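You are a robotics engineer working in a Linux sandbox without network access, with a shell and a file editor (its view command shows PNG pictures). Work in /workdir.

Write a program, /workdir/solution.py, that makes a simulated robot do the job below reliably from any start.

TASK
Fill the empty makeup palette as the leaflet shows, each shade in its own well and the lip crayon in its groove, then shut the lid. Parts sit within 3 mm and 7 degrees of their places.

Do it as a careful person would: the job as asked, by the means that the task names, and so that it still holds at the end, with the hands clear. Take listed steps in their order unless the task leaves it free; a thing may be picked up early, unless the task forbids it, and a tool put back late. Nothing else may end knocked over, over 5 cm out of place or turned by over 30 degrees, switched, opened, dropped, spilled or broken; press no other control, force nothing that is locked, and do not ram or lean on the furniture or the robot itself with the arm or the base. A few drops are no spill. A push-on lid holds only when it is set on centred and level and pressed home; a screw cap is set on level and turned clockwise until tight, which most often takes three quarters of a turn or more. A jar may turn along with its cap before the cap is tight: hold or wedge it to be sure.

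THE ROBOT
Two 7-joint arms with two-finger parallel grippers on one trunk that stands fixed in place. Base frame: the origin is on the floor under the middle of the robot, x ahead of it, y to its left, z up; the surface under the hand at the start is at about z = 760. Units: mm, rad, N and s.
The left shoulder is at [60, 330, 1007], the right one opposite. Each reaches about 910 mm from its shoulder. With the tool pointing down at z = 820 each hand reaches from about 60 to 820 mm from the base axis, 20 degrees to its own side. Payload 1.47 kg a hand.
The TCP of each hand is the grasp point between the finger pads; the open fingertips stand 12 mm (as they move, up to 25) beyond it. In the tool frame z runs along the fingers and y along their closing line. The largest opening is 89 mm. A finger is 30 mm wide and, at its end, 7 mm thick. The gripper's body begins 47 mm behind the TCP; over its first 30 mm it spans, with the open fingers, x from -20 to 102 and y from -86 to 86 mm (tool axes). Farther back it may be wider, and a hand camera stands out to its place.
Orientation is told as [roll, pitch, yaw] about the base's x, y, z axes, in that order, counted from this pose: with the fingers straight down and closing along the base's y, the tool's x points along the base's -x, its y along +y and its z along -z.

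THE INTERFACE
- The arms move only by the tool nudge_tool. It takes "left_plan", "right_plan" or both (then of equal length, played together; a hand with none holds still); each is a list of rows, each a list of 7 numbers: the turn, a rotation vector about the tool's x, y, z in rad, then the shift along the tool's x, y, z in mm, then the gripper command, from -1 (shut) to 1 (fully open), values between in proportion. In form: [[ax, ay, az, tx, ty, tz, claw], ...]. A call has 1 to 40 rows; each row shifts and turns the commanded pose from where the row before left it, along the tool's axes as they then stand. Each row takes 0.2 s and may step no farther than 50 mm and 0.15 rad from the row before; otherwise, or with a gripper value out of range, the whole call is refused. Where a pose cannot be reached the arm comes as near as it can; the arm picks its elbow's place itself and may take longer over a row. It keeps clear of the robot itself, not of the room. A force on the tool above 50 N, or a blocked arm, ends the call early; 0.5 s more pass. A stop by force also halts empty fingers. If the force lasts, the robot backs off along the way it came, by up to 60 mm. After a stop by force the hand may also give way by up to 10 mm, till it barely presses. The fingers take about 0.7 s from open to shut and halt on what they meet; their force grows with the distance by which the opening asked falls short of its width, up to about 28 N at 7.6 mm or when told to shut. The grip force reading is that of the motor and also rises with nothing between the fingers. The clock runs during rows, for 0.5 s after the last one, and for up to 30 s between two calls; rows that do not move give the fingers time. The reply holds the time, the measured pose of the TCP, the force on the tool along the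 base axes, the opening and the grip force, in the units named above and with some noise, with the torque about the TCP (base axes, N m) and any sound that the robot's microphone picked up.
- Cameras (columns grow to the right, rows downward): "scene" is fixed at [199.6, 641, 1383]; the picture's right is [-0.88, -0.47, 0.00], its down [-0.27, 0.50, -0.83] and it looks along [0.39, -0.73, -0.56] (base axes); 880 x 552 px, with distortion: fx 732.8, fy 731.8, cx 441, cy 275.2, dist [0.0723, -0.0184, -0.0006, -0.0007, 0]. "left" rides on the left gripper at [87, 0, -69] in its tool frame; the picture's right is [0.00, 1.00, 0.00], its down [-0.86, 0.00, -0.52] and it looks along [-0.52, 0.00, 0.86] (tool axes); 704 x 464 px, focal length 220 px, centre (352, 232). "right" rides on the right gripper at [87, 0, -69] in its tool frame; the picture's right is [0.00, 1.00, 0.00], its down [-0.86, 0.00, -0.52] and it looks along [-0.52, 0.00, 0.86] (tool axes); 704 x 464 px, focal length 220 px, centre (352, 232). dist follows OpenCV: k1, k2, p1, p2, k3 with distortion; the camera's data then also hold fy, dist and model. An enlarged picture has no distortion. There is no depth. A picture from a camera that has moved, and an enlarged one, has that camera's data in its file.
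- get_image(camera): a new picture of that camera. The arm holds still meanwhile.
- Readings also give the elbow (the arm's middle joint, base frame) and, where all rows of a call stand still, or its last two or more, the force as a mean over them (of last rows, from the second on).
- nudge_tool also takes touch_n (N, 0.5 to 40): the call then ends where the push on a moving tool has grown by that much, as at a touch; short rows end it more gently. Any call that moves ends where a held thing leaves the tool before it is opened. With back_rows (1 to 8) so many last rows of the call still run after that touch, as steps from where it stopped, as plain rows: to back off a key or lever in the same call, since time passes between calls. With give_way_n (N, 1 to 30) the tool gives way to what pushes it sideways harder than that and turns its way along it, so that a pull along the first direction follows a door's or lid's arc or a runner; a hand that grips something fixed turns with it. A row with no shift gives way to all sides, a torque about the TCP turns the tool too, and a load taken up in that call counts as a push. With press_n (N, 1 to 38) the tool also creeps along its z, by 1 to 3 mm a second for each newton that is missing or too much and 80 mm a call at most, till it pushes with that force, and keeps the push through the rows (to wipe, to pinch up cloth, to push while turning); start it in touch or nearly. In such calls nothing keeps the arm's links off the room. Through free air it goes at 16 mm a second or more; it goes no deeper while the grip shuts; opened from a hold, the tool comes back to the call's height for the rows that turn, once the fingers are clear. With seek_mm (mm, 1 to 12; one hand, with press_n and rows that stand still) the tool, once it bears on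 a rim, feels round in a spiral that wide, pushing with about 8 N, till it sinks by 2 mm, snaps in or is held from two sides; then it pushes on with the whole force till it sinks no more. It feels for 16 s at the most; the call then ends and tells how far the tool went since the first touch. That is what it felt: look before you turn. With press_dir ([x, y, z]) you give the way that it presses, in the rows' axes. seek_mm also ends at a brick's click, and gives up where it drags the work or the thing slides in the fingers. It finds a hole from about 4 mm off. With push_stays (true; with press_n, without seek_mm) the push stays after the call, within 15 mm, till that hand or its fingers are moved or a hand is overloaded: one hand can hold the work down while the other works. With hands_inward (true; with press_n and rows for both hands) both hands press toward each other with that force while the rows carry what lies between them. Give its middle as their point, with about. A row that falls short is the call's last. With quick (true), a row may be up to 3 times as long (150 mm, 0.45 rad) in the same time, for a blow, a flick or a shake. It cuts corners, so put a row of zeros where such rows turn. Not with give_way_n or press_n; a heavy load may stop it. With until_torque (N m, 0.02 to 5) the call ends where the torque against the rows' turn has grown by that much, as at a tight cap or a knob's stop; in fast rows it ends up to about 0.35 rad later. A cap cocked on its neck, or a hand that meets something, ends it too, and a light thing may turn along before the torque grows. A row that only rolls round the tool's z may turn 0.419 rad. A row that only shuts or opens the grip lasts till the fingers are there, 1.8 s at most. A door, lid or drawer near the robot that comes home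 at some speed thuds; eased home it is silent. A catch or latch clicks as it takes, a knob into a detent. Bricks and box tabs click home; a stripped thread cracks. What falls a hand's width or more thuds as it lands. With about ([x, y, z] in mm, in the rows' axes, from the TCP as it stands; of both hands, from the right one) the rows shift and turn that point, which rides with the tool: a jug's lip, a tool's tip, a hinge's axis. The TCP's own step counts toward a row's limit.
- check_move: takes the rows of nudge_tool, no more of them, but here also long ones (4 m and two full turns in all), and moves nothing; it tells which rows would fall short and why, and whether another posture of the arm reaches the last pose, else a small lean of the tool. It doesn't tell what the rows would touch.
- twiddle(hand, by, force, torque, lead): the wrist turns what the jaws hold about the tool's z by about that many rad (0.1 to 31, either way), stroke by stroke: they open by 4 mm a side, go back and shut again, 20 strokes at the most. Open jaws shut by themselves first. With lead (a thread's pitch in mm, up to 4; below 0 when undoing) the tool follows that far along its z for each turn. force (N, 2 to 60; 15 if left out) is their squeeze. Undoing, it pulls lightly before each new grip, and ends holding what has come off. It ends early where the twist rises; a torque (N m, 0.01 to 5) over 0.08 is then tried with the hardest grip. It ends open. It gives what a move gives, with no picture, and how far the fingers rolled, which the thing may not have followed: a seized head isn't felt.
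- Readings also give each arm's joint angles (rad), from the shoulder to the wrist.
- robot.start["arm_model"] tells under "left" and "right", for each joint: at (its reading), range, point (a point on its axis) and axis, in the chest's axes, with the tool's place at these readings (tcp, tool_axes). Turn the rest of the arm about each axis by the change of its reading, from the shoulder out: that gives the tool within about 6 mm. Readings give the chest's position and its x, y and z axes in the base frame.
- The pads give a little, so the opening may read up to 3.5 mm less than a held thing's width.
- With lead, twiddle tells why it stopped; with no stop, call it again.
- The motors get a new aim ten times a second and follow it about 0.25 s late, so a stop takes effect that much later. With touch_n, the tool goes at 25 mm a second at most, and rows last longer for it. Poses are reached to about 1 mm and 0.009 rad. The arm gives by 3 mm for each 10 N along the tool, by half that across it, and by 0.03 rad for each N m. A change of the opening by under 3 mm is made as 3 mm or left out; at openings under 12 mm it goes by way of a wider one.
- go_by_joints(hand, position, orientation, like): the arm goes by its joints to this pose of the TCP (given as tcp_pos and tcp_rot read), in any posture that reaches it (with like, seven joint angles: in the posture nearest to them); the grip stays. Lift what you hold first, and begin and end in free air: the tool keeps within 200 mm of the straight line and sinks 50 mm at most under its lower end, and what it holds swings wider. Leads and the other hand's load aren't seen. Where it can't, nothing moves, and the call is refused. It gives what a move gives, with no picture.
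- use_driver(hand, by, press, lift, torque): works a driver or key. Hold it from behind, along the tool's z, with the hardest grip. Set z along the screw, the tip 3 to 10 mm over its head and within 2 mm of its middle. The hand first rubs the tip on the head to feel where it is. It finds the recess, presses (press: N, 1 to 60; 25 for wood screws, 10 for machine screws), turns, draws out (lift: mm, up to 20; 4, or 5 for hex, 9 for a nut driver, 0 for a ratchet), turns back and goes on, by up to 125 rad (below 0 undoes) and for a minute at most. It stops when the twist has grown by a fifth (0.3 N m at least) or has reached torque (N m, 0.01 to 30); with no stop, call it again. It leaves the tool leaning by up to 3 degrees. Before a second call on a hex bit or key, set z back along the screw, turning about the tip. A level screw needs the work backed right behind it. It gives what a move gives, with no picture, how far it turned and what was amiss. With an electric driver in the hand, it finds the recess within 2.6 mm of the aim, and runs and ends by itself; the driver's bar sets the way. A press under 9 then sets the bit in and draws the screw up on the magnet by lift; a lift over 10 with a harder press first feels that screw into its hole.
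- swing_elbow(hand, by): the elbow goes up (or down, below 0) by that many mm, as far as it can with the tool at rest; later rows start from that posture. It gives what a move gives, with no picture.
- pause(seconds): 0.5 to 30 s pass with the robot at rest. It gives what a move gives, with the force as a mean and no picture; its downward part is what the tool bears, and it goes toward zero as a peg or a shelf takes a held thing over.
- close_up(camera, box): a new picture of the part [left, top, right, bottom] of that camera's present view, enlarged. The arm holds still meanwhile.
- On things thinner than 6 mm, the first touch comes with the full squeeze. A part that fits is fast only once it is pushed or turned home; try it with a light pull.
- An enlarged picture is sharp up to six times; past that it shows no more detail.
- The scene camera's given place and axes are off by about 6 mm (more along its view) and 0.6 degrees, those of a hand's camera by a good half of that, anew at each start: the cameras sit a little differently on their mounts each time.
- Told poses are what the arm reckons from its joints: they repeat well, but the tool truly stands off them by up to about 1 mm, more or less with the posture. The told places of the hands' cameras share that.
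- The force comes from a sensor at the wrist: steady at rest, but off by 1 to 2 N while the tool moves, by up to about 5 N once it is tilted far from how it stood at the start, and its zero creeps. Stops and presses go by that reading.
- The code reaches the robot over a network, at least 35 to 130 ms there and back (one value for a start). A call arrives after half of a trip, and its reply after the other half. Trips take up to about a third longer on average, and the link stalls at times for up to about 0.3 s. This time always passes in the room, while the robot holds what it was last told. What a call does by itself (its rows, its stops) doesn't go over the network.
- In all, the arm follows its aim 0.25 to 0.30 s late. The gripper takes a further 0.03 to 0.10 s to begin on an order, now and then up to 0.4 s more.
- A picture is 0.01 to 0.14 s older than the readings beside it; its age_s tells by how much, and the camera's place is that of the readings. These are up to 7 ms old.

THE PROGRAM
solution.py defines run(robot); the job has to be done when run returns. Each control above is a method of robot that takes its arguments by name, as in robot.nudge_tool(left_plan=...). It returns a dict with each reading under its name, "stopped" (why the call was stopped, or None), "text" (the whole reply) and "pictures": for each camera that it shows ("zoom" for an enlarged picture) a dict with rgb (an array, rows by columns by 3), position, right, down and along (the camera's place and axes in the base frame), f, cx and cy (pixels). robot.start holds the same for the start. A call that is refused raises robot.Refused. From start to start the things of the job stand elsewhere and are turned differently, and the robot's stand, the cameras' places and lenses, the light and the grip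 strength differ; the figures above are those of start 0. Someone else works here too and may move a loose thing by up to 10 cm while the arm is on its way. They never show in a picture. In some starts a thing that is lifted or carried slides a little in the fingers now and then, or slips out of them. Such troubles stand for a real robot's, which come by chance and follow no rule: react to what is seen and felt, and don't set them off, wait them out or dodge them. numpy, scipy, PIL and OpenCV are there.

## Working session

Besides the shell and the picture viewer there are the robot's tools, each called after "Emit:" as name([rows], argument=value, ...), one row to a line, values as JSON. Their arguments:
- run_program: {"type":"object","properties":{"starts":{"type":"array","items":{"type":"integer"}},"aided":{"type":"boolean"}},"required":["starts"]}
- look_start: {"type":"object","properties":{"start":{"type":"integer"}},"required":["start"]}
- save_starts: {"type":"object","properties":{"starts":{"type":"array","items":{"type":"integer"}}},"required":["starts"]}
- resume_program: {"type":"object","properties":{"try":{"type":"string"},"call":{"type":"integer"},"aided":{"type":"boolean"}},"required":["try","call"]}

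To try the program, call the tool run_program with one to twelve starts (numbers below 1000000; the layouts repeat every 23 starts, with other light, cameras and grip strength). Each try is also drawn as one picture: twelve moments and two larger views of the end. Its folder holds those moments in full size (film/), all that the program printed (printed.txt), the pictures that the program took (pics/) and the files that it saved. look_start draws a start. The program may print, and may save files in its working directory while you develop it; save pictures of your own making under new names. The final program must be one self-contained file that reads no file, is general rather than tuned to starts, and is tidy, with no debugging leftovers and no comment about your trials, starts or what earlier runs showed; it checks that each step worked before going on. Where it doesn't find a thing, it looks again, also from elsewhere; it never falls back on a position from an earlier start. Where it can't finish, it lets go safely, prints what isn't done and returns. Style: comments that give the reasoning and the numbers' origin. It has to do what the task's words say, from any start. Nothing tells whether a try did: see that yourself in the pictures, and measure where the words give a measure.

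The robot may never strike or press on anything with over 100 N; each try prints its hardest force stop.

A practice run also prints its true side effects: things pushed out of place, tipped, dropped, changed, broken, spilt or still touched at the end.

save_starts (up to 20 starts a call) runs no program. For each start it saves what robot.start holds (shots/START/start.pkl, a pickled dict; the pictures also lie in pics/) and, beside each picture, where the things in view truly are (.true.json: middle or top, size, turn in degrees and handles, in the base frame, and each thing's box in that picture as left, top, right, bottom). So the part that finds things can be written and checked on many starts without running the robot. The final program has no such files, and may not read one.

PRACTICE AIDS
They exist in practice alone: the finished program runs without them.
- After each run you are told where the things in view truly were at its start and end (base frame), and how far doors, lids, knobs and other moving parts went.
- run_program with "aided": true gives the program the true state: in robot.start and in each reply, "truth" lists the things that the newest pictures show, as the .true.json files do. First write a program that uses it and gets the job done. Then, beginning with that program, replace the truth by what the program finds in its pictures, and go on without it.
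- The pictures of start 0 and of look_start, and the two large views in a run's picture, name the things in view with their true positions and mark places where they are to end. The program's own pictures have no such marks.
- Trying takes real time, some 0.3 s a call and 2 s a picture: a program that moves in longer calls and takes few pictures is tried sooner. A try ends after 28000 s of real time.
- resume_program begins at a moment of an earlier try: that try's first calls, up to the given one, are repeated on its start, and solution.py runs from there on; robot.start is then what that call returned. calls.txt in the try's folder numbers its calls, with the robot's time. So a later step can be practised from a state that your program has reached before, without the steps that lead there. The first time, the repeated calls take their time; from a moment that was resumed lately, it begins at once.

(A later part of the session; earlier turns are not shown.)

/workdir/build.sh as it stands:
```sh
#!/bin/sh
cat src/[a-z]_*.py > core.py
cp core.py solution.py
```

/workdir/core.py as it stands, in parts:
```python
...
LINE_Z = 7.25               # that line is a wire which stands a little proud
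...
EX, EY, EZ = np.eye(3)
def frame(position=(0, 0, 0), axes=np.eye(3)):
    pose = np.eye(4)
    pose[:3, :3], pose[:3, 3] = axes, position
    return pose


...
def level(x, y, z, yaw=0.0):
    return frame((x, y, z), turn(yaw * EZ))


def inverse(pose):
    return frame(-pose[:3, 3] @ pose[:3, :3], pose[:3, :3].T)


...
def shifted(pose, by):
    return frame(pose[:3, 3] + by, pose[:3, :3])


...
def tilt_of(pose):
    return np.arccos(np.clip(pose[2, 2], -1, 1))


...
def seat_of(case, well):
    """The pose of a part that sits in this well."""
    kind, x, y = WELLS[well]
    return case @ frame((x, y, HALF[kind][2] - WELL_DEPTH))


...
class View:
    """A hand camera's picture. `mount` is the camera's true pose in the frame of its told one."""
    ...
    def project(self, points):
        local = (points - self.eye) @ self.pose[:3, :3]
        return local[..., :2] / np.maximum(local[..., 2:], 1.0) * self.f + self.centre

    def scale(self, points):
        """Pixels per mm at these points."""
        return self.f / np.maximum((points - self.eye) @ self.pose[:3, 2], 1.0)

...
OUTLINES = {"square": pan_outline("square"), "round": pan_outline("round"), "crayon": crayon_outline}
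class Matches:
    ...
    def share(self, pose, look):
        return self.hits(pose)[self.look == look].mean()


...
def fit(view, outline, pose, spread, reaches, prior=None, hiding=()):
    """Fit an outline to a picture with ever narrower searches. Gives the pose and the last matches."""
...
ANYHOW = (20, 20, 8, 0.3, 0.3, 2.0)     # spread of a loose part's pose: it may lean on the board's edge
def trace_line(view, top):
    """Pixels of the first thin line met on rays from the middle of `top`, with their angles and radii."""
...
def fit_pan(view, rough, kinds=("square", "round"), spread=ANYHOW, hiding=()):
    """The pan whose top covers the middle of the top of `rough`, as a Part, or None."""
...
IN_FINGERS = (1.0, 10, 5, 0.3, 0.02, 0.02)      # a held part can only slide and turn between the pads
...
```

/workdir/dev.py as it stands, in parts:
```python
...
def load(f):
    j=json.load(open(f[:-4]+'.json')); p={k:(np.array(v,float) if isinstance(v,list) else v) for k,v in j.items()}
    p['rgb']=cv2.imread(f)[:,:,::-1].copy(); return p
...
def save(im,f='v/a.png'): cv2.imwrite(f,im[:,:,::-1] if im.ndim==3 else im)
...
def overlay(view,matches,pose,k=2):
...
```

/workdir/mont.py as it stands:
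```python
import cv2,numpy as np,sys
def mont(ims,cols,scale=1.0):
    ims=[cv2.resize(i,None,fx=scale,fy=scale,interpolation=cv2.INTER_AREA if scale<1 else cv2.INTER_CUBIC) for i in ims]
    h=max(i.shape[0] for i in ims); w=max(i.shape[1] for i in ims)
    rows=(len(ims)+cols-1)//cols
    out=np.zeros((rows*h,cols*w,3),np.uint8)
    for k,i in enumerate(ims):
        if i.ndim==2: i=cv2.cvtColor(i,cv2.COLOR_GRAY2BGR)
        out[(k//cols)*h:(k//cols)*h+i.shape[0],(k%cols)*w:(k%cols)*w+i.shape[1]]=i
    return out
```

```bash
cd /workdir; ls runs | tail -12; cat show.py; cat dev.py; for d in runs/019_start0; do ls $d; ls $d/pics | wc -l; cut -c1-200 $d/printed.txt | head -90; done
```

```text
013_start0
014_start0
015_start0
016_start0
017_start0
018_start0
019_start0
019_start1
019_start2
019_start3
019_start4
019_start5
import sys,glob
from mont import *
d=sorted(glob.glob('runs/'+sys.argv[1]+'*'))[-1]
fs=[f for f in sorted(glob.glob(d+'/pics/*.png')) if '/000_' not in f]
if len(sys.argv)>2: fs=[f for f in fs if str(int(f.split('/')[-1].split('_')[0])) in sys.argv[2].split(',')]
ims=[]
for f in fs:
    i=cv2.imread(f)
    if 'scene' not in f: i=i[::-1,::-1].copy()
    cv2.putText(i,f.split('/')[-1],(5,20),0,0.6,(0,255,255),2); ims.append(i)
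cv2.imwrite('v/a.png',mont(ims,int(sys.argv[3]) if len(sys.argv)>3 else 2,float(sys.argv[4]) if len(sys.argv)>4 else 1))
import json,glob,cv2,numpy as np
from mont import mont
def load(f):
    j=json.load(open(f[:-4]+'.json')); p={k:(np.array(v,float) if isinstance(v,list) else v) for k,v in j.items()}
    p['rgb']=cv2.imread(f)[:,:,::-1].copy(); return p
def proj(p,X):
    d=np.asarray(X,float)-p['position']
    z=d@p['along']; return np.stack([p['cx']+p['f']*(d@p['right'])/z,p['cy']+p['f']*(d@p['down'])/z],-1)
def ortho(p,x0,x1,y0,y1,z,res):
    xs=np.arange(x1,x0,-res); ys=np.arange(y1,y0,-res)
    X=np.stack([*np.meshgrid(xs,ys,indexing='ij'),np.full((len(xs),len(ys)),z)],-1)
    uv=(proj(p,X)-0.5).astype(np.float32)
    return cv2.remap(p['rgb'],uv[...,0],uv[...,1],cv2.INTER_LINEAR)
def save(im,f='v/a.png'): cv2.imwrite(f,im[:,:,::-1] if im.ndim==3 else im)
import pickle
def data(s):
    return pickle.load(open(sorted(glob.glob(f'runs/*_start{s}/data.pkl'))[-1],'rb'))
def label(im,t):
    im=np.ascontiguousarray(im); cv2.putText(im,str(t),(4,22),0,0.8,(255,255,0),2); return im
def overlay(view,matches,pose,k=2):
    im=cv2.resize(view.rgb.astype(np.uint8),None,fx=k,fy=k,interpolation=cv2.INTER_CUBIC)
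    from core import apply
    p=view.project(apply(pose,matches.points))
    for a,b,f in zip(p,matches.pixels,matches.found):
        if not np.isfinite(a).all() or abs(a).max()>5000: continue
        cv2.circle(im,tuple(np.round((a+.5)*k-.5).astype(int).tolist()),1,(0,255,0) if f else (255,0,255),-1)
        if f: cv2.circle(im,tuple(np.round((b+.5)*k-.5).astype(int).tolist()),1,(255,255,0),-1)
    return im[::-1,::-1].copy()
calls.txt
dump.pkl
film
film.png
pics
printed.txt
solution.py
464
case [636.95 -20.88 780.  ] 0.0 [array([ 0.26, -2.56, -0.42]), array([-0.06,  1.95, -3.6 ])]
  round done {0: 0.16, 1: 0.06, 2: 0.1, 3: 0.03, 4: 0.17, 5: 0.06, 6: 0.11, 7: 0.15, 8: 0.12, 10: 0.0} 10
well 0 [ 731.3  -293.09  772.66] [ 0.16 -0.05] 1.0 115.6 110.3
  direct 2.65 right 42.0
  take right [ 731.   -291.45  772.66] change [ 0.15  1.55 -0.58] [-0.77 -0.42 -0.09] 3.0
TROUBLE the right arm was stopped in row 4 (right hand): the held thing left the tool; the commanded pose is now the measured one
well 0 [627.98 -81.19 787.24] [ 0.22 -0.01] 1.0 168.0 170.8
  direct 2.39 left 42.0
  take left [627.48 -81.46 786.85] change [-0.05 -0.56 -0.39] [ 0.33 -0.25 -0.12] 3.0
  held [0.03 1.38 0.4 ] [2.43 0.15 0.25] 2.12
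   case [-1.01  0.32  0.07] [ 0.02 -0.07 -0.1 ]
   in [-0.56  0.11  4.9 ] drop 0.0 [-0.2, 0.0, 0.3] True
   seek [-3.06  0.51  0.3 ] [-2.1, 0.6, 1.4] stopped in row 3 (left hand): it sank and bears again, or is held from two sides; the commanded pose is now the measured one
   case [-2.46 -0.16  0.13] [ 0.   -0.08  0.96]
  seat [ 3.09 -1.3   4.86] 26.61 1.92
well 0 [670.75  66.76 785.99] [ 0.22 -0.03] 4.0 202.5 174.0
  direct 4.84 left 42.0
  not there 1.98
well 0 [468.2  164.26 772.61] [0.12 0.22] 0.2 207.2 174.0
  by spot 2.88 left [503.99 -20.52 773.  ]
  take left [668.    67.93 781.54] change [ 0.21 -0.93  2.36] [-2.52 -0.01 -0.02] 3.0
  down [ 0.65 -0.18  0.45] [-0.5, -0.1, 0.4]
well 0 [468.2  164.26 772.61] [0.12 0.22] 0.2 234.7 217.2
  direct 1.42 left 42.0
  take left [468.11 164.52 772.63] change [-0.15  0.24  0.02] [-0.5   0.55 -0.05] 2.88
  held [-0.05  0.28 -0.03] [ 0.57 -0.35  0.05] 2.75
TROUBLE seen close up, the pan is of another shade
  down [-0.1 -0.2  0.1] [0.1, 0.0, 2.1]
well 0 [504.67 -20.7  773.45] [ 0.22 -0.01] 2.0 261.8 265.1
  direct 1.45 left 42.0
  take left [504.69 -20.81 772.73] change [ 0.11  0.02 -0.72] [-0.08 -0.22 -0.01] 3.0
  held [ 0.04 -0.4  -0.32] [ 0.55  0.06 -0.06] 2.79
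   case [-0.84  0.36  0.17] [-0.   -0.07 -0.16]
   in [ 0.06  0.33 -0.15] drop 0.0 [-0.4, 0.0, 0.2] False
   case [ 0.42 -0.25  0.02] [-0.04 -0.03  0.  ]
  seat [0.67 2.   9.  ] 33.82 1.88
well 1 [467.66 164.42 772.3 ] [ 0.07 -0.04] 1.3 288.7 269.3
  by spot 5.44 right [534.01 -90.45 773.  ]
  not there None
well 1 [467.66 164.42 772.3 ] [ 0.07 -0.04] 1.3 310.1 306.9
  by spot 2.98 left [534.01  69.55 773.  ]
  take left [667.37  68.18 781.5 ] change [ 0.35 -0.95  2.13] [-1.69  0.67 -0.07] 3.0
  down [ 0.23 -0.05  0.65] [-0.5, 0.4, 2.2]
well 1 [467.66 164.42 772.3 ] [ 0.07 -0.04] 1.3 340.3 323.7
  direct 1.42 left 42.0
  take left [468.14 164.42 772.5 ] change [0.46 0.09 0.2 ] [-0.59  0.45 -0.1 ] 2.88
TROUBLE the part slipped out
    ['heard: thud, thud'] 352.1
  round done {1: 0.15, 2: 0.1, 3: 0.03, 4: 0.17, 5: 0.07, 6: 0.1, 7: 0.14, 8: 0.12, 9: 0.38, 10: 0.0} 10
  round done {0: 0.13, 2: 0.1, 3: 0.03, 4: 0.18, 5: 0.07, 6: 0.09, 7: 0.14, 8: 0.13, 9: 0.38, 10: 0.0} 10
  round done {0: 0.13, 2: 0.1, 3: 0.04, 4: 0.18, 5: 0.07, 6: 0.09, 7: 0.14, 8: 0.13, 9: 0.38, 10: 0.0} 10
  round done {0: 0.13, 2: 0.1, 3: 0.04, 4: 0.18, 5: 0.07, 6: 0.1, 7: 0.14, 8: 0.13, 9: 0.38, 10: 0.0} 10
  round done {0: 0.12, 2: 0.1, 3: 0.04, 4: 0.18, 5: 0.07, 6: 0.1, 7: 0.14, 8: 0.13, 9: 0.38, 10: 0.0} 10
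  round done {0: 0.12, 2: 0.1, 3: 0.05, 4: 0.18, 5: 0.07, 6: 0.1, 7: 0.14, 8: 0.13, 9: 0.38, 10: 0.0} 10
TROUBLE its part isn't found
  round done {0: 0.11, 2: 0.1, 3: 0.05, 4: 0.18, 5: 0.07, 6: 0.1, 7: 0.14, 8: 0.13, 9: 0.38, 10: 0.0} 10
  round done {0: 0.09, 2: 0.1, 3: 0.05, 4: 0.18, 5: 0.07, 6: 0.1, 7: 0.14, 8: 0.13, 9: 0.38, 10: 0.0} 10
  round done {0: 0.09, 2: 0.1, 3: 0.05, 4: 0.19, 5: 0.07, 6: 0.1, 7: 0.14, 8: 0.13, 9: 0.39, 10: 0.0} 10
TROUBLE its part isn't found
short [ 614.48  -20.26 1000.      0.      0.     -0.  ] [-5.68  1.66 -0.6   0.01 -0.   -0.  ] [0.518, 0.579, -0.003, 1.148, -0.002, 1.414, -2.635] finger_force: 0.0
right_joint angles: [0.518, 0.579, -0.003, 1.148, -0.002, 1.414, -2.635]
right_elbow: [238.2, -229.1, 1223.0]
right joints allow a turn about the tool's z of: [6.109, -0.524]
chest position: [-0.0, -0.1, 1007.0]
chest axes: [[1.0, 0.0001, 0.0], [-0.0001, 1.0, 0.0], [0.0, 0.0, 1.0]]
seated []
Traceback (most recent call last):
  File "solution.py", line 1601, in run
    self.fill(well)
    ~~~~~~~~~^^^^^^
  File "solution.py", line 1500, in fill
    raise Trouble("its part isn't found")
<run_path>.Trouble: its part isn't found

During handling of the above exception, another exception occurred:

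Traceback (most recent call last):
  File "solution.py", line 1626, in run
    job.run()
    ~~~~~~~^^
  File "solution.py", line 1606, in run
    self.find_case()
    ~~~~~~~~~~~~~~^^
  File "solution.py", line 1213, in find_case
    for view in views():
                ~~~~~^^
```

```bash
cd /workdir; grep -n "" runs/019_start0/calls.txt | cut -c1-110 | grep -n "close_up" | sed -n 18,50p; ls runs/019_start0/pics | grep png | sed -n 18,50p | tr '\n' ' '
```

```text
43:43:43 59.0 s close_up
45:45:45 60.9 s close_up
47:47:47 63.0 s close_up
49:49:49 64.9 s close_up
51:51:51 66.8 s close_up
53:53:53 69.2 s close_up
56:56:56 75.7 s close_up
59:59:59 81.4 s close_up
61:61:61 83.7 s close_up
63:63:63 85.9 s close_up
66:66:66 92.6 s close_up
68:68:68 94.9 s close_up
71:71:71 100.8 s close_up
73:73:73 103.1 s close_up
76:76:76 108.0 s close_up
79:79:79 112.7 s close_up
81:81:81 115.7 s close_up
85:85:85 126.5 s close_up
93:93:93 142.9 s close_up
97:97:97 151.5 s close_up
100:100:100 158.2 s close_up
103:103:103 164.8 s close_up
106:106:106 171.0 s close_up
109:109:109 178.0 s close_up
115:115:115 186.4 s close_up
123:123:123 202.6 s close_up
126:126:126 205.6 s close_up
128:128:128 207.4 s close_up
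131:131:131 214.0 s close_up
134:134:134 220.6 s close_up
146:146:146 239.3 s close_up
152:152:152 248.2 s close_up
161:161:161 265.2 s close_up
042_zoom.png 045_zoom.png 050_zoom.png 052_zoom.png 054_zoom.png 057_zoom.png 059_zoom.png 061_zoom.png 064_zoom.png 068_zoom.png 072_zoom.png 074_zoom.png 076_zoom.png 080_zoom.png 083_zoom.png 087_zoom.png 089_zoom.png 093_zoom.png 096_zoom.png 099_zoom.png 104_zoom.png 114_zoom.png 119_zoom.png 122_zoom.png 126_zoom.png 130_zoom.png 133_zoom.png 140_zoom.png 150_zoom.png 153_zoom.png 155_zoom.png 159_zoom.png 162_zoom.png 
```

```bash
cd /workdir; ls runs/019_start0/pics | grep png | sed -n 44,66p | tr '\n' ' '; python3 show.py 019_start0 133,140,150,155 2 1
```

```text
133_zoom.png 140_zoom.png 150_zoom.png 153_zoom.png 155_zoom.png 159_zoom.png 162_zoom.png 176_zoom.png 182_zoom.png 192_zoom.png 196_zoom.png 202_zoom.png 210_zoom.png 213_zoom.png 216_zoom.png 219_zoom.png 224_zoom.png 227_zoom.png 239_zoom.png 248_zoom.png 252_zoom.png 254_zoom.png 256_zoom.png 
```

View /workdir/v/a.png

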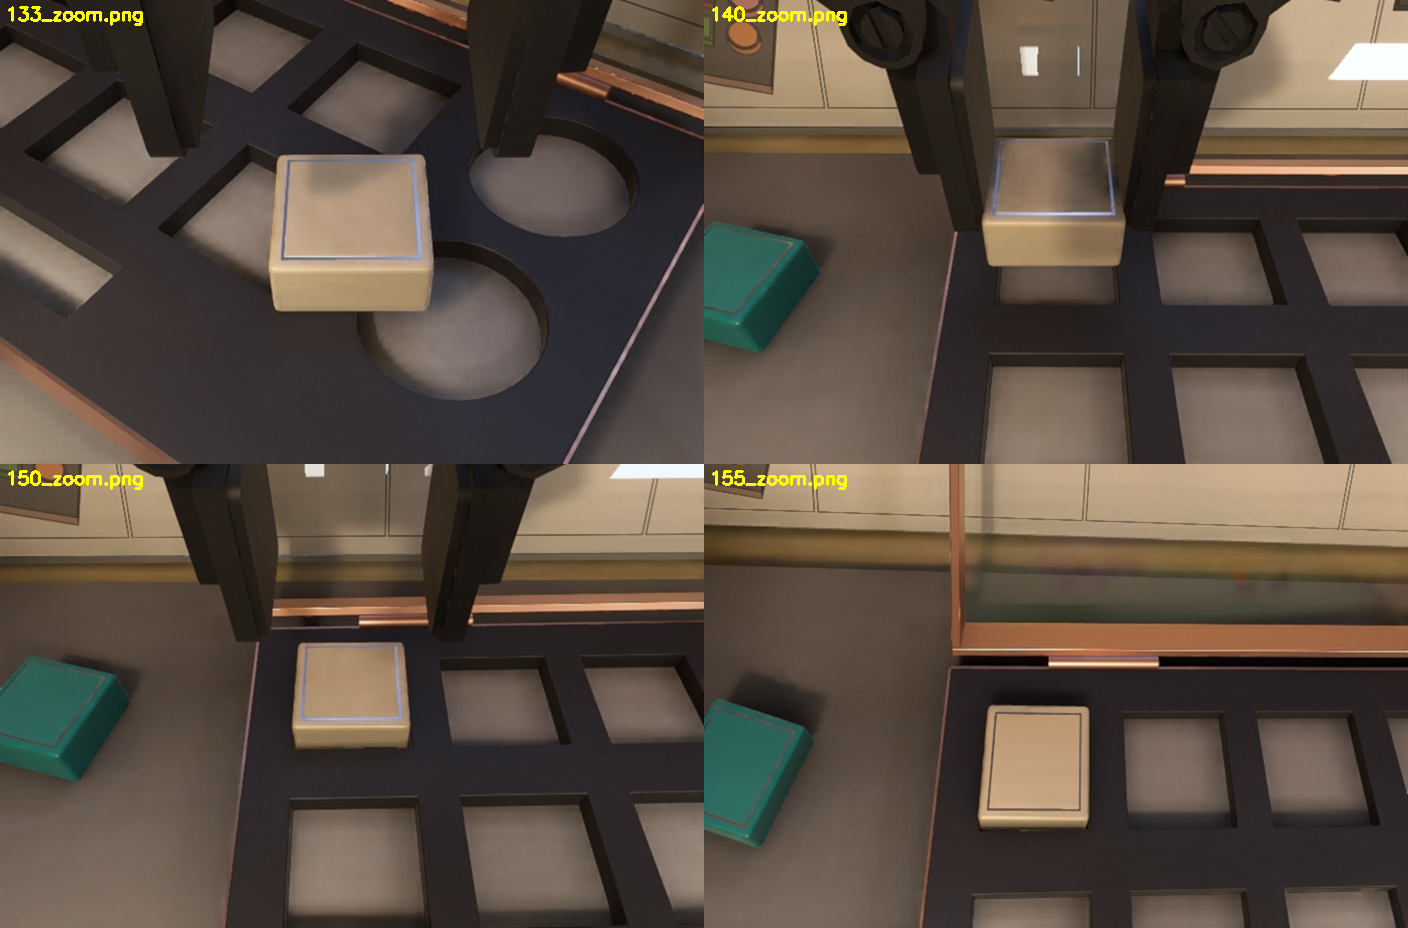

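```bash
cd /workdir; cat > t_a.py <<'E'
from dev import *
from core import *
import core
np.set_printoptions(suppress=True,precision=2,linewidth=200)
d=pickle.load(open('runs/019_start0/dump.pkl','rb'))
case=level(634,-21,780,0.015)
ims=[]
for n,rough in ((150,seat_of(case,0)),(140,shifted(seat_of(case,0),22*EZ+2*EX))):
    v=View(load(f'runs/019_start0/pics/{n}_zoom.png'),d['mounts']['left'])
    print(v.scale(rough[:3,3]))
    px,a,r=trace_line(v,rough@frame(LINE_Z*EZ))
    p=fit_pan(v,rough,('square',),ANYHOW if n==150 else IN_FINGERS)
    print(n,p and ((inverse(rough)@p.pose)[:3,3],np.degrees(tilt_of(p.pose)),p.quality))
    pose,m=fit(v,OUTLINES['square'],rough,ANYHOW,(3,2,1.2,.8,.6))
    print('  direct',(inverse(rough)@pose)[:3,3],np.degrees(tilt_of(pose)),m.share(pose,THIN_LINE),m.share(pose,STEP))
    im=v.rgb.astype(np.uint8).copy(); im=cv2.resize(im,None,fx=4,fy=4,interpolation=cv2.INTER_CUBIC)
    for q in px: cv2.circle(im,tuple(np.round((q+.5)*4-.5).astype(int).tolist()),2,(255,0,0),-1)
    c=((v.project(rough[:3,3])+.5)*4).astype(int)
    ims.append(im[c[1]-330:c[1]+330,c[0]-330:c[0]+330][::-1,::-1])
    o=overlay(v,m,pose,4)[::-1,::-1]
    ims.append(o[c[1]-330:c[1]+330,c[0]-330:c[0]+330][::-1,::-1])
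save(mont(ims,2,0.9))
E
./build.sh; python3 t_a.py
```

```text
3.5838020334966822
150 (array([ 3.  , -0.85,  5.13]), np.float64(26.908649274541265), np.float64(1.7395833333333333))
  direct [0.11 0.39 0.56] 0.2797251398002855 1.0 0.75
4.315055555837521
140 (array([ 0.72,  0.78, -1.5 ]), np.float64(0.37096830408000314), np.float64(2.5625))
  direct [ 1.02  0.74 -1.74] 0.35135561585930336 0.90625 0.75
```

View /workdir/v/a.png

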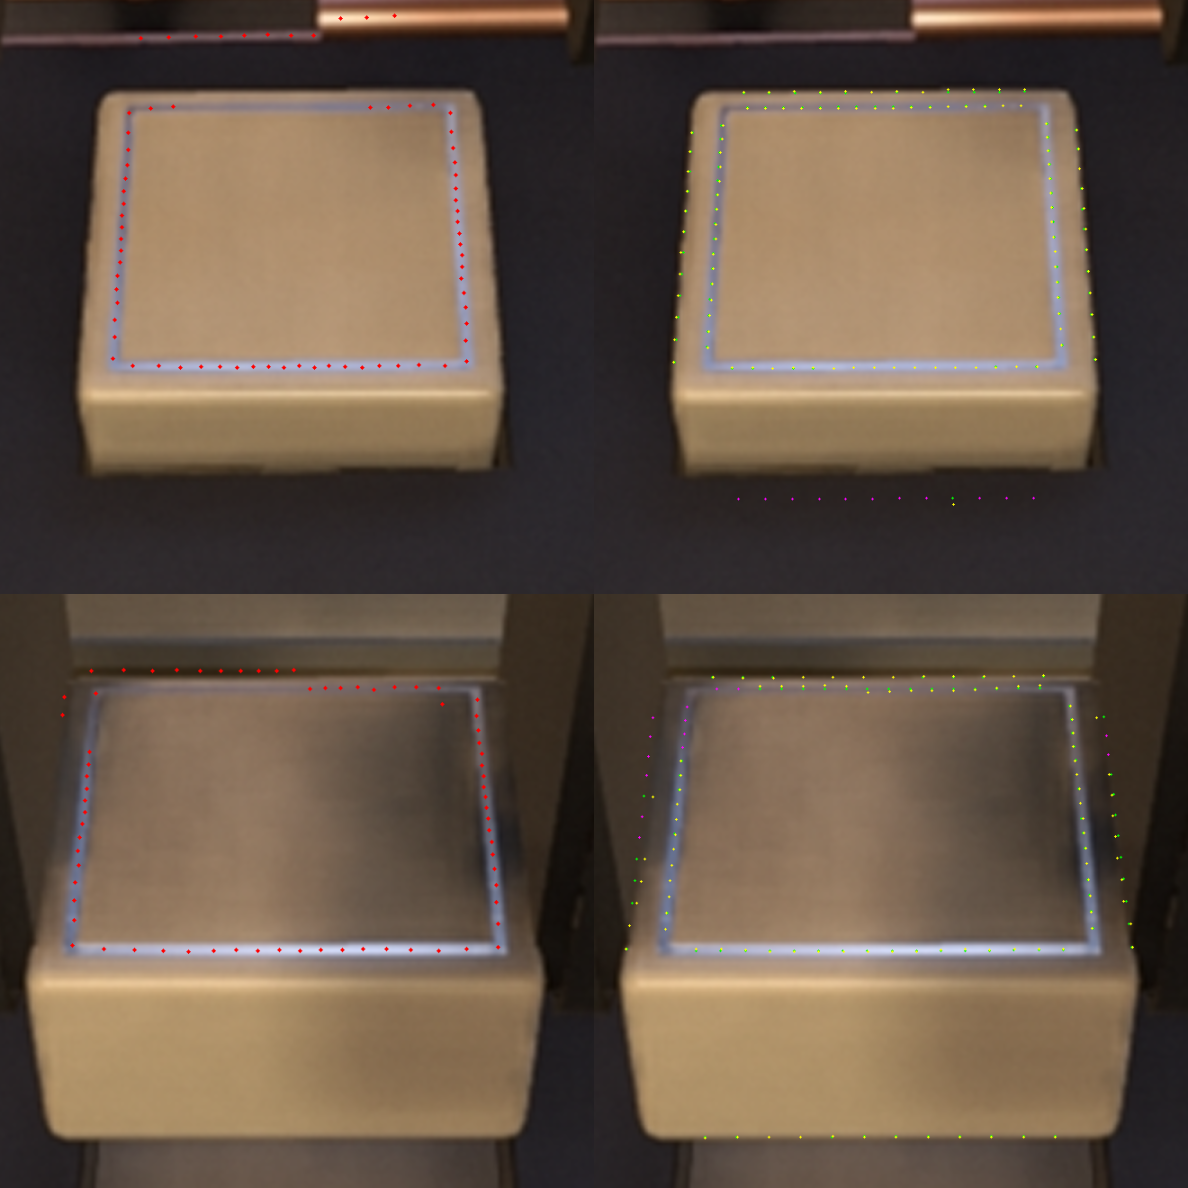

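```bash
cd /workdir; for s in 1 2 3 4 5; do echo "== $s"; cat runs/019_start$s/printed.txt | python3 -c "
import sys,re
w=None
out=''
for l in sys.stdin:
    l=re.sub(r'\s+',' ',l.strip())
    if l.startswith('well'): w=l.split()[1]
    if l.startswith('take'): h=l.split()[1][0]
    if l.startswith('held'): out=f'w{w} {h} '+l[5:]
    if l.startswith('in '): print(out,'|',l.split('drop')[0],l.split()[-1][0]); out=''
    if l.startswith('seek'): print('      ',l[:44])
    if l.startswith('seat'): print('           ',l) if float(l.split()[-1])<2.6 or float(l.split()[-2])>3 else 0
"; done
```

```text
== 1
w0 r [-0.08 -0.09 -0.33] [ 0.15 0.27 -0.15] 2.61 | in [0.15 0.03 4.72]  T
       seek [-0.25 -0.57 -0.48] [-0.4, -0.5, 1.0] s
w2 r [ 0.22 -0.26 0. ] [ 0.26 0.04 -0.01] 2.62 | in [-0.25 -0.22 4.57]  T
       seek [-1.95 -1.42 0.27] [-0.9, -1.3, 2.4] st
w3 l [0.28 0.04 0.04] [ 0.77 -0.3 0.24] 2.69 | in [-0.4 -0.06 0.22]  F
w4 r [-0.06 0.84 -0.08] [ 0.62 -0.31 -0. ] 2.92 | in [-0.24 0.37 3.99]  T
       seek [-4.04 -0.93 -0.41] [0.2, 0.5, 0.9] sto
w5 r [ 0.07 -0.64 0.26] [ 0.4 -0.17 0.13] 2.93 | in [-0.02 0.4 0.29]  F
w6 l [ 0.18 -0.16 0.06] [ 1.43 -0.05 0.17] 2.9 | in [-0.47 -0.3 -0.41]  F
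w7 r [ 0.26 -3.38 -0.88] [-9.62 -0.05 -0.14] 2.33 | in [ 0.59 -0.16 3.09]  F
       seek [-7.61 -4.36 1.09] [1.2, -0.1, -1.0] No
w8 l [ 0.38 -0.17 0.19] [ 1.06 0.19 -0. ] 2.81 | in [-0.2 -0.36 0.18]  F
            seat [-0.25 0.42 0.66] 0.47 2.56
== 2
w0 l [-0.89 0.12 -0.72] [ 0.1 -0.01 0.05] 2.69 | in [ 0.36 0.31 -0.06]  F
            seat [-0.95 -1.98 12.58] 38.36 1.84
w0 l [-0.96 1.37 -0.97] [ 0.74 -0.37 0.17] 2.69 | in [ 0.44 -0.08 0.08]  F
            seat [-0.75 2.01 11.27] 35.87 1.84
w0 l [-0.91 0.64 -0.73] [ 0.7 0.14 -0.06] 2.73 | in [ 0.26 -0.18 -0.26]  F
w1 l [-0.89 0.77 -1.15] [ 1.11 -0.11 0.03] 2.6 | in [ 0.45 0.26 -0.2 ]  F
w2 l [-0.86 0.15 -0.21] [ 0.39 0.13 -0.08] 2.69 | in [-0.02 0.17 0.02]  F
w3 l [-1.01 0.38 0.7 ] [ 0.92 0.11 -0.27] 2.56 | in [0.3 0.19 0.06]  F
w4 r [ 0.03 0.68 -1.25] [-0.12 -0.3 0.17] 2.94 | in [0.17 0.39 0.29]  F
w5 l [-1.18 1.18 0.14] [ 0.68 0.05 -0.11] 2.6 | in [ 0.03 1. -0.15]  F
w6 r [ 0.81 3.22 -1.27] [-7.53 0.06 -0.05] 2.44 | in [ 0.68 -0.09 6.92]  T
       seek [-0.52 -2.99 0.72] [-0.4, -0.6, 1.7] st
w7 l [-1.23 0.26 -1.08] [-3.4 0.09 -0.19] 2.25 | in [0.51 0.21 3.76]  T
       seek [-5.39 2.71 -0.84] [0.1, -1.1, 3.2] Non
w8 l [-0.99 -0.07 -2.21] [ 0.38 -0.19 -0. ] 2.77 | in [-0.28 0.16 0.59]  F
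w9 r [ 0.13 -0.45 -1.2 ] [ 0.34 -0.02 -0. ] 2.92 | in [-0.33 -0.21 -0.2 ]  F
== 3
w0 l [-0.2 -0.15 -1.54] [ 1.3 -0.06 0.1 ] 2.69 | in [-0.1 -0.3 0.02]  F
            seat [-2.35 2.06 13.75] 36.94 2.07
w1 l [-0.39 0.23 -1.35] [0.75 0.02 0.17] 2.67 | in [-0.25 0.36 0.06]  F
w2 r [-0.17 -0.68 0.48] [ 0.32 0.44 -0.08] 2.81 | in [0.37 0. 0.39]  F
w3 l [-0.44 -0.56 0.2 ] [ 0.58 -0.18 0.17] 2.77 | in [ 0.38 0.21 -0.03]  F
w4 l [-0.12 1.02 -0.99] [ 0.48 0.15 -0.15] 2.44 | in [-0.57 0.04 0.42]  F
w5 l [-0.18 -0.31 -0.38] [0.83 0.13 0.06] 2.5 | in [ 0.04 -0.43 4.56]  T
       seek [-3.66 -2.43 0.06] [-2.1, -1.1, 1.3] st
w6 l [-0.31 -5.19 0.14] [-14.88 0.26 -0.13] 2.34 | in [ 0.37 -0.13 4.33]  T
       seek [-5.93 2.37 -0.37] [-3.0, -3.2, 5.7] No
== 4
w0 r [ 0.27 0.44 -0.59] [-0.14 -0.02 0. ] 2.57 | in [ 0.29 -0.11 5.09]  T
       seek [-0.11 -1.01 -0.71] [-0.3, 1.0, -0.2] s
w1 r [-0.02 0.26 -0.1 ] [ 0.65 0.21 -0.18] 2.77 | in [0.02 0.01 4.93]  T
       seek [-0.38 -0.69 -0.47] [0.1, 0.7, 0.2] sto
w2 r [ 0.03 -0.19 -0.11] [ 0.3 -0.19 0.05] 2.77 | in [-0.43 0.02 4.04]  T
       seek [-3.53 -0.38 -0.46] [-1.4, -0.4, 2.2] s
w3 l [-0.22 -0.01 0.09] [ 0.66 -0.44 0.06] 2.79 | in [ 0.07 -0.47 -0.1 ]  F
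w4 r [ 0.22 0.58 -0.78] [ 0.09 0.37 -0.31] 2.88 | in [-0.31 -0.42 4.03]  T
       seek [-3.41 -1.42 -0.47] [-1.2, -0.4, 2.3] s
w5 r [-0.02 0.62 -1.43] [ 0.4 0.15 -0.1 ] 3.0 | in [-0.07 -0.2 0.36]  F
w6 r [0.34 0.02 0.1 ] [ 0.01 -0.18 0.02] 2.92 | in [-0.51 -0.24 4.2 ]  T
       seek [-2.41 -0.84 -0.3 ] [-2.2, -0.4, 1.9] s
w7 r [0.31 0.39 0.03] [ 0.67 -0.14 0.03] 2.84 | in [ 0. -0.22 4.35]  T
       seek [-1.5 -0.92 -0.65] [1.4, 1.0, 0.7] stop
w8 l [-0.65 -0.32 0.34] [ 0.94 -0.02 -0. ] 2.92 | in [-0.15 -0.05 4.58]  T
       seek [-3.65 2.35 0.18] [-1.9, 0.5, 2.1] stop
== 5
w0 l [0.03 0.19 0.31] [ 0.71 0.02 -0.13] 2.71 | in [ 0.71 0.08 -0.2 ]  F
            seat [-1.23 2.1 12.29] 36.81 1.94
w1 r [ 0.18 0.98 -0.09] [ 0.21 -0.07 0.12] 2.83 | in [ 0. -0.42 0.74]  F
w2 r [ 0.11 1.47 -2.7 ] [-1.27 -0.12 -0.12] 2.69 | in [0.45 0.32 0.03]  F
w3 l [-0.14 0.76 0.43] [-0.38 -0.06 -0.02] 2.79 | in [ 0.32 -0.28 0.14]  F
w4 r [ 0.25 0.6 -0.7 ] [ 0.91 -0.08 0.15] 2.7 | in [ 0.29 0.16 -0.14]  F
            seat [-0.04 -0.59 0.85] 0.63 2.59
w5 l [-0.23 0.69 0.3 ] [ 0.17 0. -0.06] 2.97 | in [-0.17 -0.33 5.38]  T
       seek [ 0.93 0.37 -0.42] [-0.2, -0.5, 0.0] st
w6 l [-0.07 0.38 -0.53] [ 0.41 0.43 -0.09] 2.97 | in [0.88 0.55 3.62]  T
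       seek [-1.32 2.45 -0.68] [0.8, -0.3, 0.8] sto
w7 r [0.05 0.75 0.1 ] [ 0.37 0.14 -0.06] 2.62 | in [-0.08 0.77 0.14]  F
w8 l [-0.08 0.03 -0.5 ] [ 0.23 -0.1 -0. ] 2.92 | in [ 0.13 0.09 -0.02]  F
w9 r [0.24 0.34 0.21] [ 0.96 -0.29 -0. ] 2.76 | in [0.03 0.02 0.21]  FTraceback (most recent call last):
  File "<string>", line 12, in <module>
    if l.startswith('seat'): print('           ',l) if float(l.split()[-1])<2.6 or float(l.split()[-2])>3 else 0
                                                       ~~~~~^^^^^^^^^^^^^^^
ValueError: could not convert string to float: '8]'
Traceback (most recent call last):
  File "<string>", line 12, in <module>
    if l.startswith('seat'): print('           ',l) if float(l.split()[-1])<2.6 or float(l.split()[-2])>3 else 0
                                                       ~~~~~^^^^^^^^^^^^^^^
ValueError: could not convert string to float: '9]'
Traceback (most recent call last):
  File "<string>", line 12, in <module>
    if l.startswith('seat'): print('           ',l) if float(l.split()[-1])<2.6 or float(l.split()[-2])>3 else 0
                                                       ~~~~~^^^^^^^^^^^^^^^
ValueError: could not convert string to float: '5]'
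Traceback (most recent call last):
  File "<string>", line 12, in <module>
    if l.startswith('seat'): print('           ',l) if float(l.split()[-1])<2.6 or float(l.split()[-2])>3 else 0
                                                       ~~~~~^^^^^^^^^^^^^^^
ValueError: could not convert string to float: '8]'
Traceback (most recent call last):
  File "<string>", line 12, in <module>
    if l.startswith('seat'): print('           ',l) if float(l.split()[-1])<2.6 or float(l.split()[-2])>3 else 0
                                                       ~~~~~^^^^^^^^^^^^^^^
ValueError: could not convert string to float: '9]'
```

```bash
cd /workdir; for s in 1 3 4; do echo "== $s"; grep -v "^   case\|^  held\|^   in\|^   seek\|^  seat\|^  take\|^  direct\|round done" runs/019_start$s/printed.txt | cut -c1-150 | head -48; done
```

```text
== 1
case [711.8  -55.89 780.  ] 179.03 [array([ 2.85, -1.54, -2.64]), array([-0.4 ,  4.22, -1.76])]
well 0 [ 771.59 -347.81  771.87] [ 0.21 -0.07] 1.0 74.3 62.9
well 1 [578.9   69.51 772.59] [ 0.09 -0.04] 1.0 76.8 101.0
  by spot 9.28 right [ 662.61 -235.34  773.  ]
  not there 1.91
well 1 [579.08  69.65 773.  ] [ 0.09 -0.04] 1.0 124.3 121.3
  by spot 9.3 right [ 712.61 -215.34  773.  ]
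  not there 1.79
well 1 [578.88  69.33 772.87] [ 0.09 -0.04] 1.0 153.8 150.8
  by spot 9.28 right [ 712.61 -215.34  773.  ]
  not there 1.84
well 1 [579.18  69.47 772.75] [ 0.09 -0.04] 1.0 182.9 179.9
  by spot 9.28 right [ 712.61 -215.34  773.  ]
  not there 1.8
well 1 [579.38  69.1  772.7 ] [ 0.09 -0.04] 1.0 212.7 209.6
  by spot 9.3 right [ 722.61 -215.34  773.  ]
  not there 1.86
well 1 [579.17  69.31 772.71] [ 0.09 -0.04] 1.0 242.4 239.4
  by spot 9.3 right [ 712.61 -215.34  773.  ]
  not there 1.84
well 2 [ 540.93 -283.29  770.4 ] [ 0.11 -0.03] 1.0 271.2 268.2
well 3 [601.39 219.74 765.22] [0.06 0.04] 2.0 274.4 303.9
well 4 [ 596.49 -345.31  771.62] [ 0.17 -0.04] 2.0 329.6 308.5
well 5 [567.92 153.41 770.95] [-0.01 -0.04] 1.0 334.6 360.4
well 6 [667.31 141.28 772.22] [-0.02  0.11] 1.0 334.6 385.3
well 7 [ 543.08 -219.61  772.46] [0.15 0.1 ] 2.0 407.3 388.9
well 8 [719.25 167.34 772.88] [0.12 0.11] 1.0 411.3 444.0
well 9 [ 620.43 -273.95  772.18] [ 0.08 -0.07] 1.0 467.4 449.0
TROUBLE the palette isn't where it was
  down [ 0.7 -0.5 -0.3] [0.5, -0.3, 1.4]
well 9 [ 621.16 -273.93  772.95] [ 0.08 -0.07] 3.0 471.1 499.3
TROUBLE the palette isn't where it was
  down [0.9 0.3 0.3] [0.3, 0.4, 2.5]
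well 9 [ 621.81 -273.19  773.6 ] [ 0.08 -0.07] 5.0 471.1 531.1
TROUBLE the palette isn't where it was
  down [ 1.  -0.3  0.1] [-0.3, -0.3, 2.8]
well 9 [ 622.77 -273.74  773.31] [ 0.08 -0.07] 7.0 471.1 561.7
TROUBLE the palette isn't where it was
  down [ 0.6 -0.1  0.2] [0.0, -0.2, 2.0]
well 9 [ 622.96 -273.72  773.14] [ 0.08 -0.07] 9.0 471.1 590.8
TROUBLE the palette isn't where it was
  down [ 0.4 -0.3 -0.3] [0.2, -0.1, 0.3]
well 9 [ 622.74 -273.69  773.25] [ 0.08 -0.07] 11.0 471.1 621.9
TROUBLE the palette isn't where it was
  down [0.4 0.  0.1] [-0.1, 0.2, 1.9]
well 10 [524.89 -38.24 772.59] [0. 0.] 1.0 471.1 651.5
  by spot 7.64 left [553.04 140.6  773.  ]
  not there None
== 3
case [637.26  30.42 780.  ] 0.13 [array([ 0.1 , -1.56, -7.17]), array([-1.22, -0.14, -3.85])]
well 0 [457.34 -82.43 770.48] [-0.24 -0.23] 0.1 71.8 58.2
well 0 [669.55 120.67 794.6 ] [ 0.23 -0.04] 3.1 91.7 58.2
  by spot 5.62 left [536.94  30.6  773.  ]
well 0 [461.37 209.3  770.47] [0.13 0.23] 0.2 97.9 58.2
  by spot inf None None
TROUBLE its part can't be brought to its well
well 0 [461.37 209.3  770.47] [0.13 0.23] 0.2 104.2 58.2
  by spot inf None None
TROUBLE its part can't be brought to its well
well 0 [461.37 209.3  770.47] [0.13 0.23] 0.2 110.3 58.2
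  by spot inf None None
TROUBLE its part can't be brought to its well
well 0 [461.37 209.3  770.47] [0.13 0.23] 0.2 116.4 58.2
  by spot inf None None
TROUBLE its part can't be brought to its well
well 1 [642.56 106.82 810.36] [ 0.01 -0.18] 4.1 122.3 58.2
  not there 2.14
well 1 [672.43 118.09 778.99] [ 0.03 -0.17] 1.0 126.7 58.2
well 2 [ 588.19 -259.23  768.06] [ 0.12 -0.07] 1.0 143.3 58.2
well 3 [641.68 218.36 772.28] [ 0.05 -0.05] 1.0 146.8 166.8
  not there None
well 3 [568.81 249.35 770.55] [ 0.04 -0.05] 1.0 178.4 170.7
well 4 [ 484.67 -131.39  773.02] [0.26 0.  ] 2.0 199.6 170.7
TROUBLE the part doesn't show in the fingers
  down [ 0.5 -0.2  0. ] [0.2, -0.2, 2.6]
well 4 [ 483.95 -131.45  772.23] [ 0.22 -0.01] 3.0 226.3 170.7
well 5 [503.79 271.47 771.1 ] [-0.02 -0.06] 1.0 249.8 170.7
well 6 [680.17 278.54 772.81] [-0.05  0.07] 1.0 279.6 170.7
TROUBLE the palette isn't where it was
short [ 613.49   27.88 1000.      0.      0.     -0.  ] [ 1.71  4.12 -2.7  -0.    0.    0.  ] [0.344, 0.59, 0.236, 1.154, -0.133, 1.415, -2.581] 
right_finger_force: 0.1
right_joint angles: [-0.086, -0.421, -0.194, 2.29, -0.086, 1.265, -2.527]
right_elbow: [-13.0, -334.0, 1295.0]
left joints allow a turn about the tool's z of: [0.524, -5.934]
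chest position: [-0.0, -0.2, 1007.1]
chest axes: [[1.0, 0.0, 0.0], [0.0, 1.0, 0.0], [0.0, 0.0, 1.0]]
seated [1, 2, 3, 4, 5]
Traceback (most recent call last):
  File "solution.py", line 1601, in run
    self.fill(well)
    ~~~~~~~~~^^^^^^
  File "solution.py", line 1527, in fill
    self.check_seat(arm, part, well)
    ~~~~~~~~~~~~~~~^^^^^^^^^^^^^^^^^
  File "solution.py", line 1438, in check_seat
    seat = seat_of(self.track_case(view, arm.fingers()), well)
                   ~~~~~~~~~~~~~~~^^^^^^^^^^^^^^^^^^^^^
== 4
case [714.33 -75.54 780.  ] -178.46 [array([2.35, 1.78, 6.17]), array([-1.66, -0.91, -3.5 ])]
well 0 [ 535.74 -305.3   772.66] [ 0.21 -0.03] 1.0 76.0 64.4
well 1 [544.95 154.46 772.8 ] [0.02 0.02] 0.1 78.8 104.8
well 2 [ 509.23 -247.82  770.38] [0.1 0. ] 1.0 78.8 131.7
well 3 [708.98 102.2  772.47] [0.06 0.04] 2.0 78.8 167.7
well 4 [ 693.95 -280.4   772.88] [ 0.09 -0.07] 1.0 192.2 172.3
well 5 [588.75  35.56 770.95] [-0.   -0.04] 1.0 196.0 224.3
lid right [536.64 -80.36 901.64   0.     0.    -0.  ] [627.13 -77.75 936.8    0.     0.    -0.  ]
TROUBLE there is no clear way for the right hand
well 5 [588.75  35.56 770.95] [-0.   -0.04] 1.0 196.0 234.0
lid right [538.04 -81.13 901.64   0.     0.    -0.  ] [628.53 -78.5  936.8    0.     0.    -0.  ]
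  swung None [0.0, 0.6, -0.2]
  by spot 4.59 left [560.64 123.89 773.  ]
  down [ 0.02 -0.39 -0.05] [-0.7, -0.1, 1.2]
well 5 [560.64 123.51 772.95] [ 0.01 -0.04] 2.0 269.9 253.5
lid right [684.18 -76.88 935.44   0.     0.04  -0.11] [591.55 -79.58 920.43  -0.     0.04  -0.11]
  swung None [-1.5, -1.0, 4.3]
well 6 [645.69 102.21 771.56] [-0.02  0.09] 1.0 272.9 309.8
well 7 [ 614.25 -348.87  770.25] [0.05 0.08] 1.0 272.9 333.7
well 8 [694.83 176.55 772.76] [0.11 0.07] 1.0 272.9 357.2
well 9 [ 567.98 -162.46  772.3 ] [0.01 0.01] 1.0 391.3 362.3
  by spot 10.65 left [557.06 135.55 773.  ]
TROUBLE there is no clear way for the left hand
  down [ 0.5 -0.6 27.4] [-0.6, -0.8, -0.8]
well 9 [ 568.87 -164.16  800.45] [0.01 0.01] 1.1 440.1 444.4
lid left [514.7  -30.16 901.27   0.     0.    -0.  ] [604.58 -44.7  936.8    0.     0.    -0.  ]
  swung None [-0.3, 0.0, 0.1]
  by spot 2.84 left [556.38 122.07 773.  ]
well 9 [ 566.68 -156.97  773.47] [ 0.02 -0.  ] 2.1 484.0 479.4
  by spot 7.18 left [556.38 112.07 773.  ]
  down [ 0.48 -0.09 -0.06] [-0.1, -0.7, -0.2]
well 9 [556.76 111.9  772.94] [ 0.02 -0.  ] 2.2 526.0 505.9
lid right [663.52 -54.23 933.63   0.     0.    -0.  ] [572.28 -39.47 918.57   0.     0.    -0.  ]
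  swung None [0.6, 0.6, 0.6]
TROUBLE the left arm was stopped in row 3 (left hand): the held thing left the tool; the commanded pose is now the measured one
short [ 666.38  -57.93 1000.     -0.      0.08   -0.18] [-2.28  2.53  4.    0.    0.01 -0.  ] [0.367, 0.504, 0.082, 1.314, -0.04, 1.119, -2.698] t_fin
right_joint angles: [0.367, 0.504, 0.082, 1.314, -0.04, 1.119, -2.698]
right_elbow: [233.9, -258.9, 1238.0]
right joints allow a turn about the tool's z of: [6.109, -0.349]
chest position: [0.2, -0.0, 1007.1]
chest axes: [[1.0, 0.0001, 0.0], [-0.0001, 1.0, 0.0], [0.0, 0.0, 1.0]]
seated [0, 1, 2, 3, 4, 5, 6, 7, 8]
Traceback (most recent call last):
  File "solution.py", line 1601, in run
    self.fill(well)
    ~~~~~~~~~^^^^^^
  File "solution.py", line 1525, in fill
    self.insert(arm, well, place)
```

```bash
cd /workdir; python3 - <<'E'
import json,glob
f=sorted(glob.glob('shots/0/pics/*.true.json'))[0]
t=json.load(open(f))
print(type(t), len(t))
print(json.dumps(t)[:2600])
E
```

```text
<class 'dict'> 2
{"time_s": 0.0, "things": [{"name": "refill case", "centre": [637.0, -20.0, 773.0], "size": [232.0, 128.0, 14.0], "yaw": -90.0, "tilt": 0, "foot_top_z": [766.0, 780.0], "box": [209, 260, 317, 303]}, {"name": "eyeshadow refill", "centre": [731.0, -293.0, 773.0], "size": [30.0, 30.0, 14.0], "yaw": -73.0, "tilt": 20, "foot_top_z": [759.0, 786.0], "box": [164, 302, 181, 314]}, {"name": "eyeshadow refill", "centre": [468.0, 165.0, 773.0], "size": [30.0, 30.0, 14.0], "yaw": 78.0, "tilt": 0, "foot_top_z": [766.0, 780.0], "box": [331, 213, 348, 230]}, {"name": "eyeshadow refill", "centre": [528.0, -147.0, 773.0], "size": [30.0, 30.0, 14.0], "yaw": 82.0, "tilt": 0, "foot_top_z": [766.0, 780.0], "box": [190, 238, 209, 253]}, {"name": "eyeshadow refill", "centre": [474.0, 98.0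, 773.0], "size": [30.0, 30.0, 14.0], "yaw": 76.0, "tilt": 0, "foot_top_z": [766.0, 780.0], "box": [299, 215, 316, 233]}, {"name": "eyeshadow refill", "centre": [538.0, 15.0, 773.0], "size": [30.0, 30.0, 14.0], "yaw": -64.0, "tilt": 0, "foot_top_z": [766.0, 780.0], "box": [263, 240, 283, 258]}, {"name": "eyeshadow refill", "centre": [570.0, 242.0, 773.0], "size": [30.0, 30.0, 14.0], "yaw": 41.0, "tilt": 0, "foot_top_z": [766.0, 780.0], "box": [365, 252, 384, 269]}, {"name": "eyeshadow refill", "centre": [668.0, 156.0, 773.0], "size": [30.0, 30.0, 14.0], "yaw": -16.0, "tilt": 0, "foot_top_z": [766.0, 780.0], "box": [331, 284, 346, 298]}, {"name": "eyeshadow refill", "centre": [721.0, -218.0, 773.0], "size": [30.0, 30.0, 14.0], "yaw": -157.0, "tilt": 0, "foot_top_z": [766.0, 780.0], "box": [189, 299, 208, 312]}, {"name": "blush refill", "centre": [664.0, 268.0, 769.0], "size": [36.0, 36.0, 14.0], "yaw": -123.0, "tilt": 9, "foot_top_z": [759.0, 780.0], "box": [375, 282, 390, 296]}, {"name": "blush refill", "centre": [458.0, -115.0, 771.0], "size": [36.0, 36.0, 14.0], "yaw": -6.0, "tilt": 14, "foot_top_z": [759.0, 783.0], "box": [193, 208, 214, 226]}, {"name": "lip crayon", "centre": [534.0, -250.0, 773.0], "size": [95.0, 14.0, 14.0], "yaw": -24.0, "tilt": 0, "foot_top_z": [766.0, 780.0], "box": [150, 229, 159, 265]}, {"name": "project board", "centre": [602.0, -20.0, 765.0], "size": [540.0, 270.0, 11.0], "yaw": -90.0, "tilt": 0, "foot_top_z": [760.0, 771.0], "box": [124, 218, 380, 308]}, {"name": "refill case lid", "centre": [746.0, -20.0, 833.0], "handles": [[781.0, -20.0, 892.0]], "moves": "turns", "axis": [0.0, 1.0, 0.0], "pivot": [703.0, -20.0, 780.0], "now": 120.0, "shut_open": [0.0, 120.0], "box": [225, 302, 316, 366]}]}
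```

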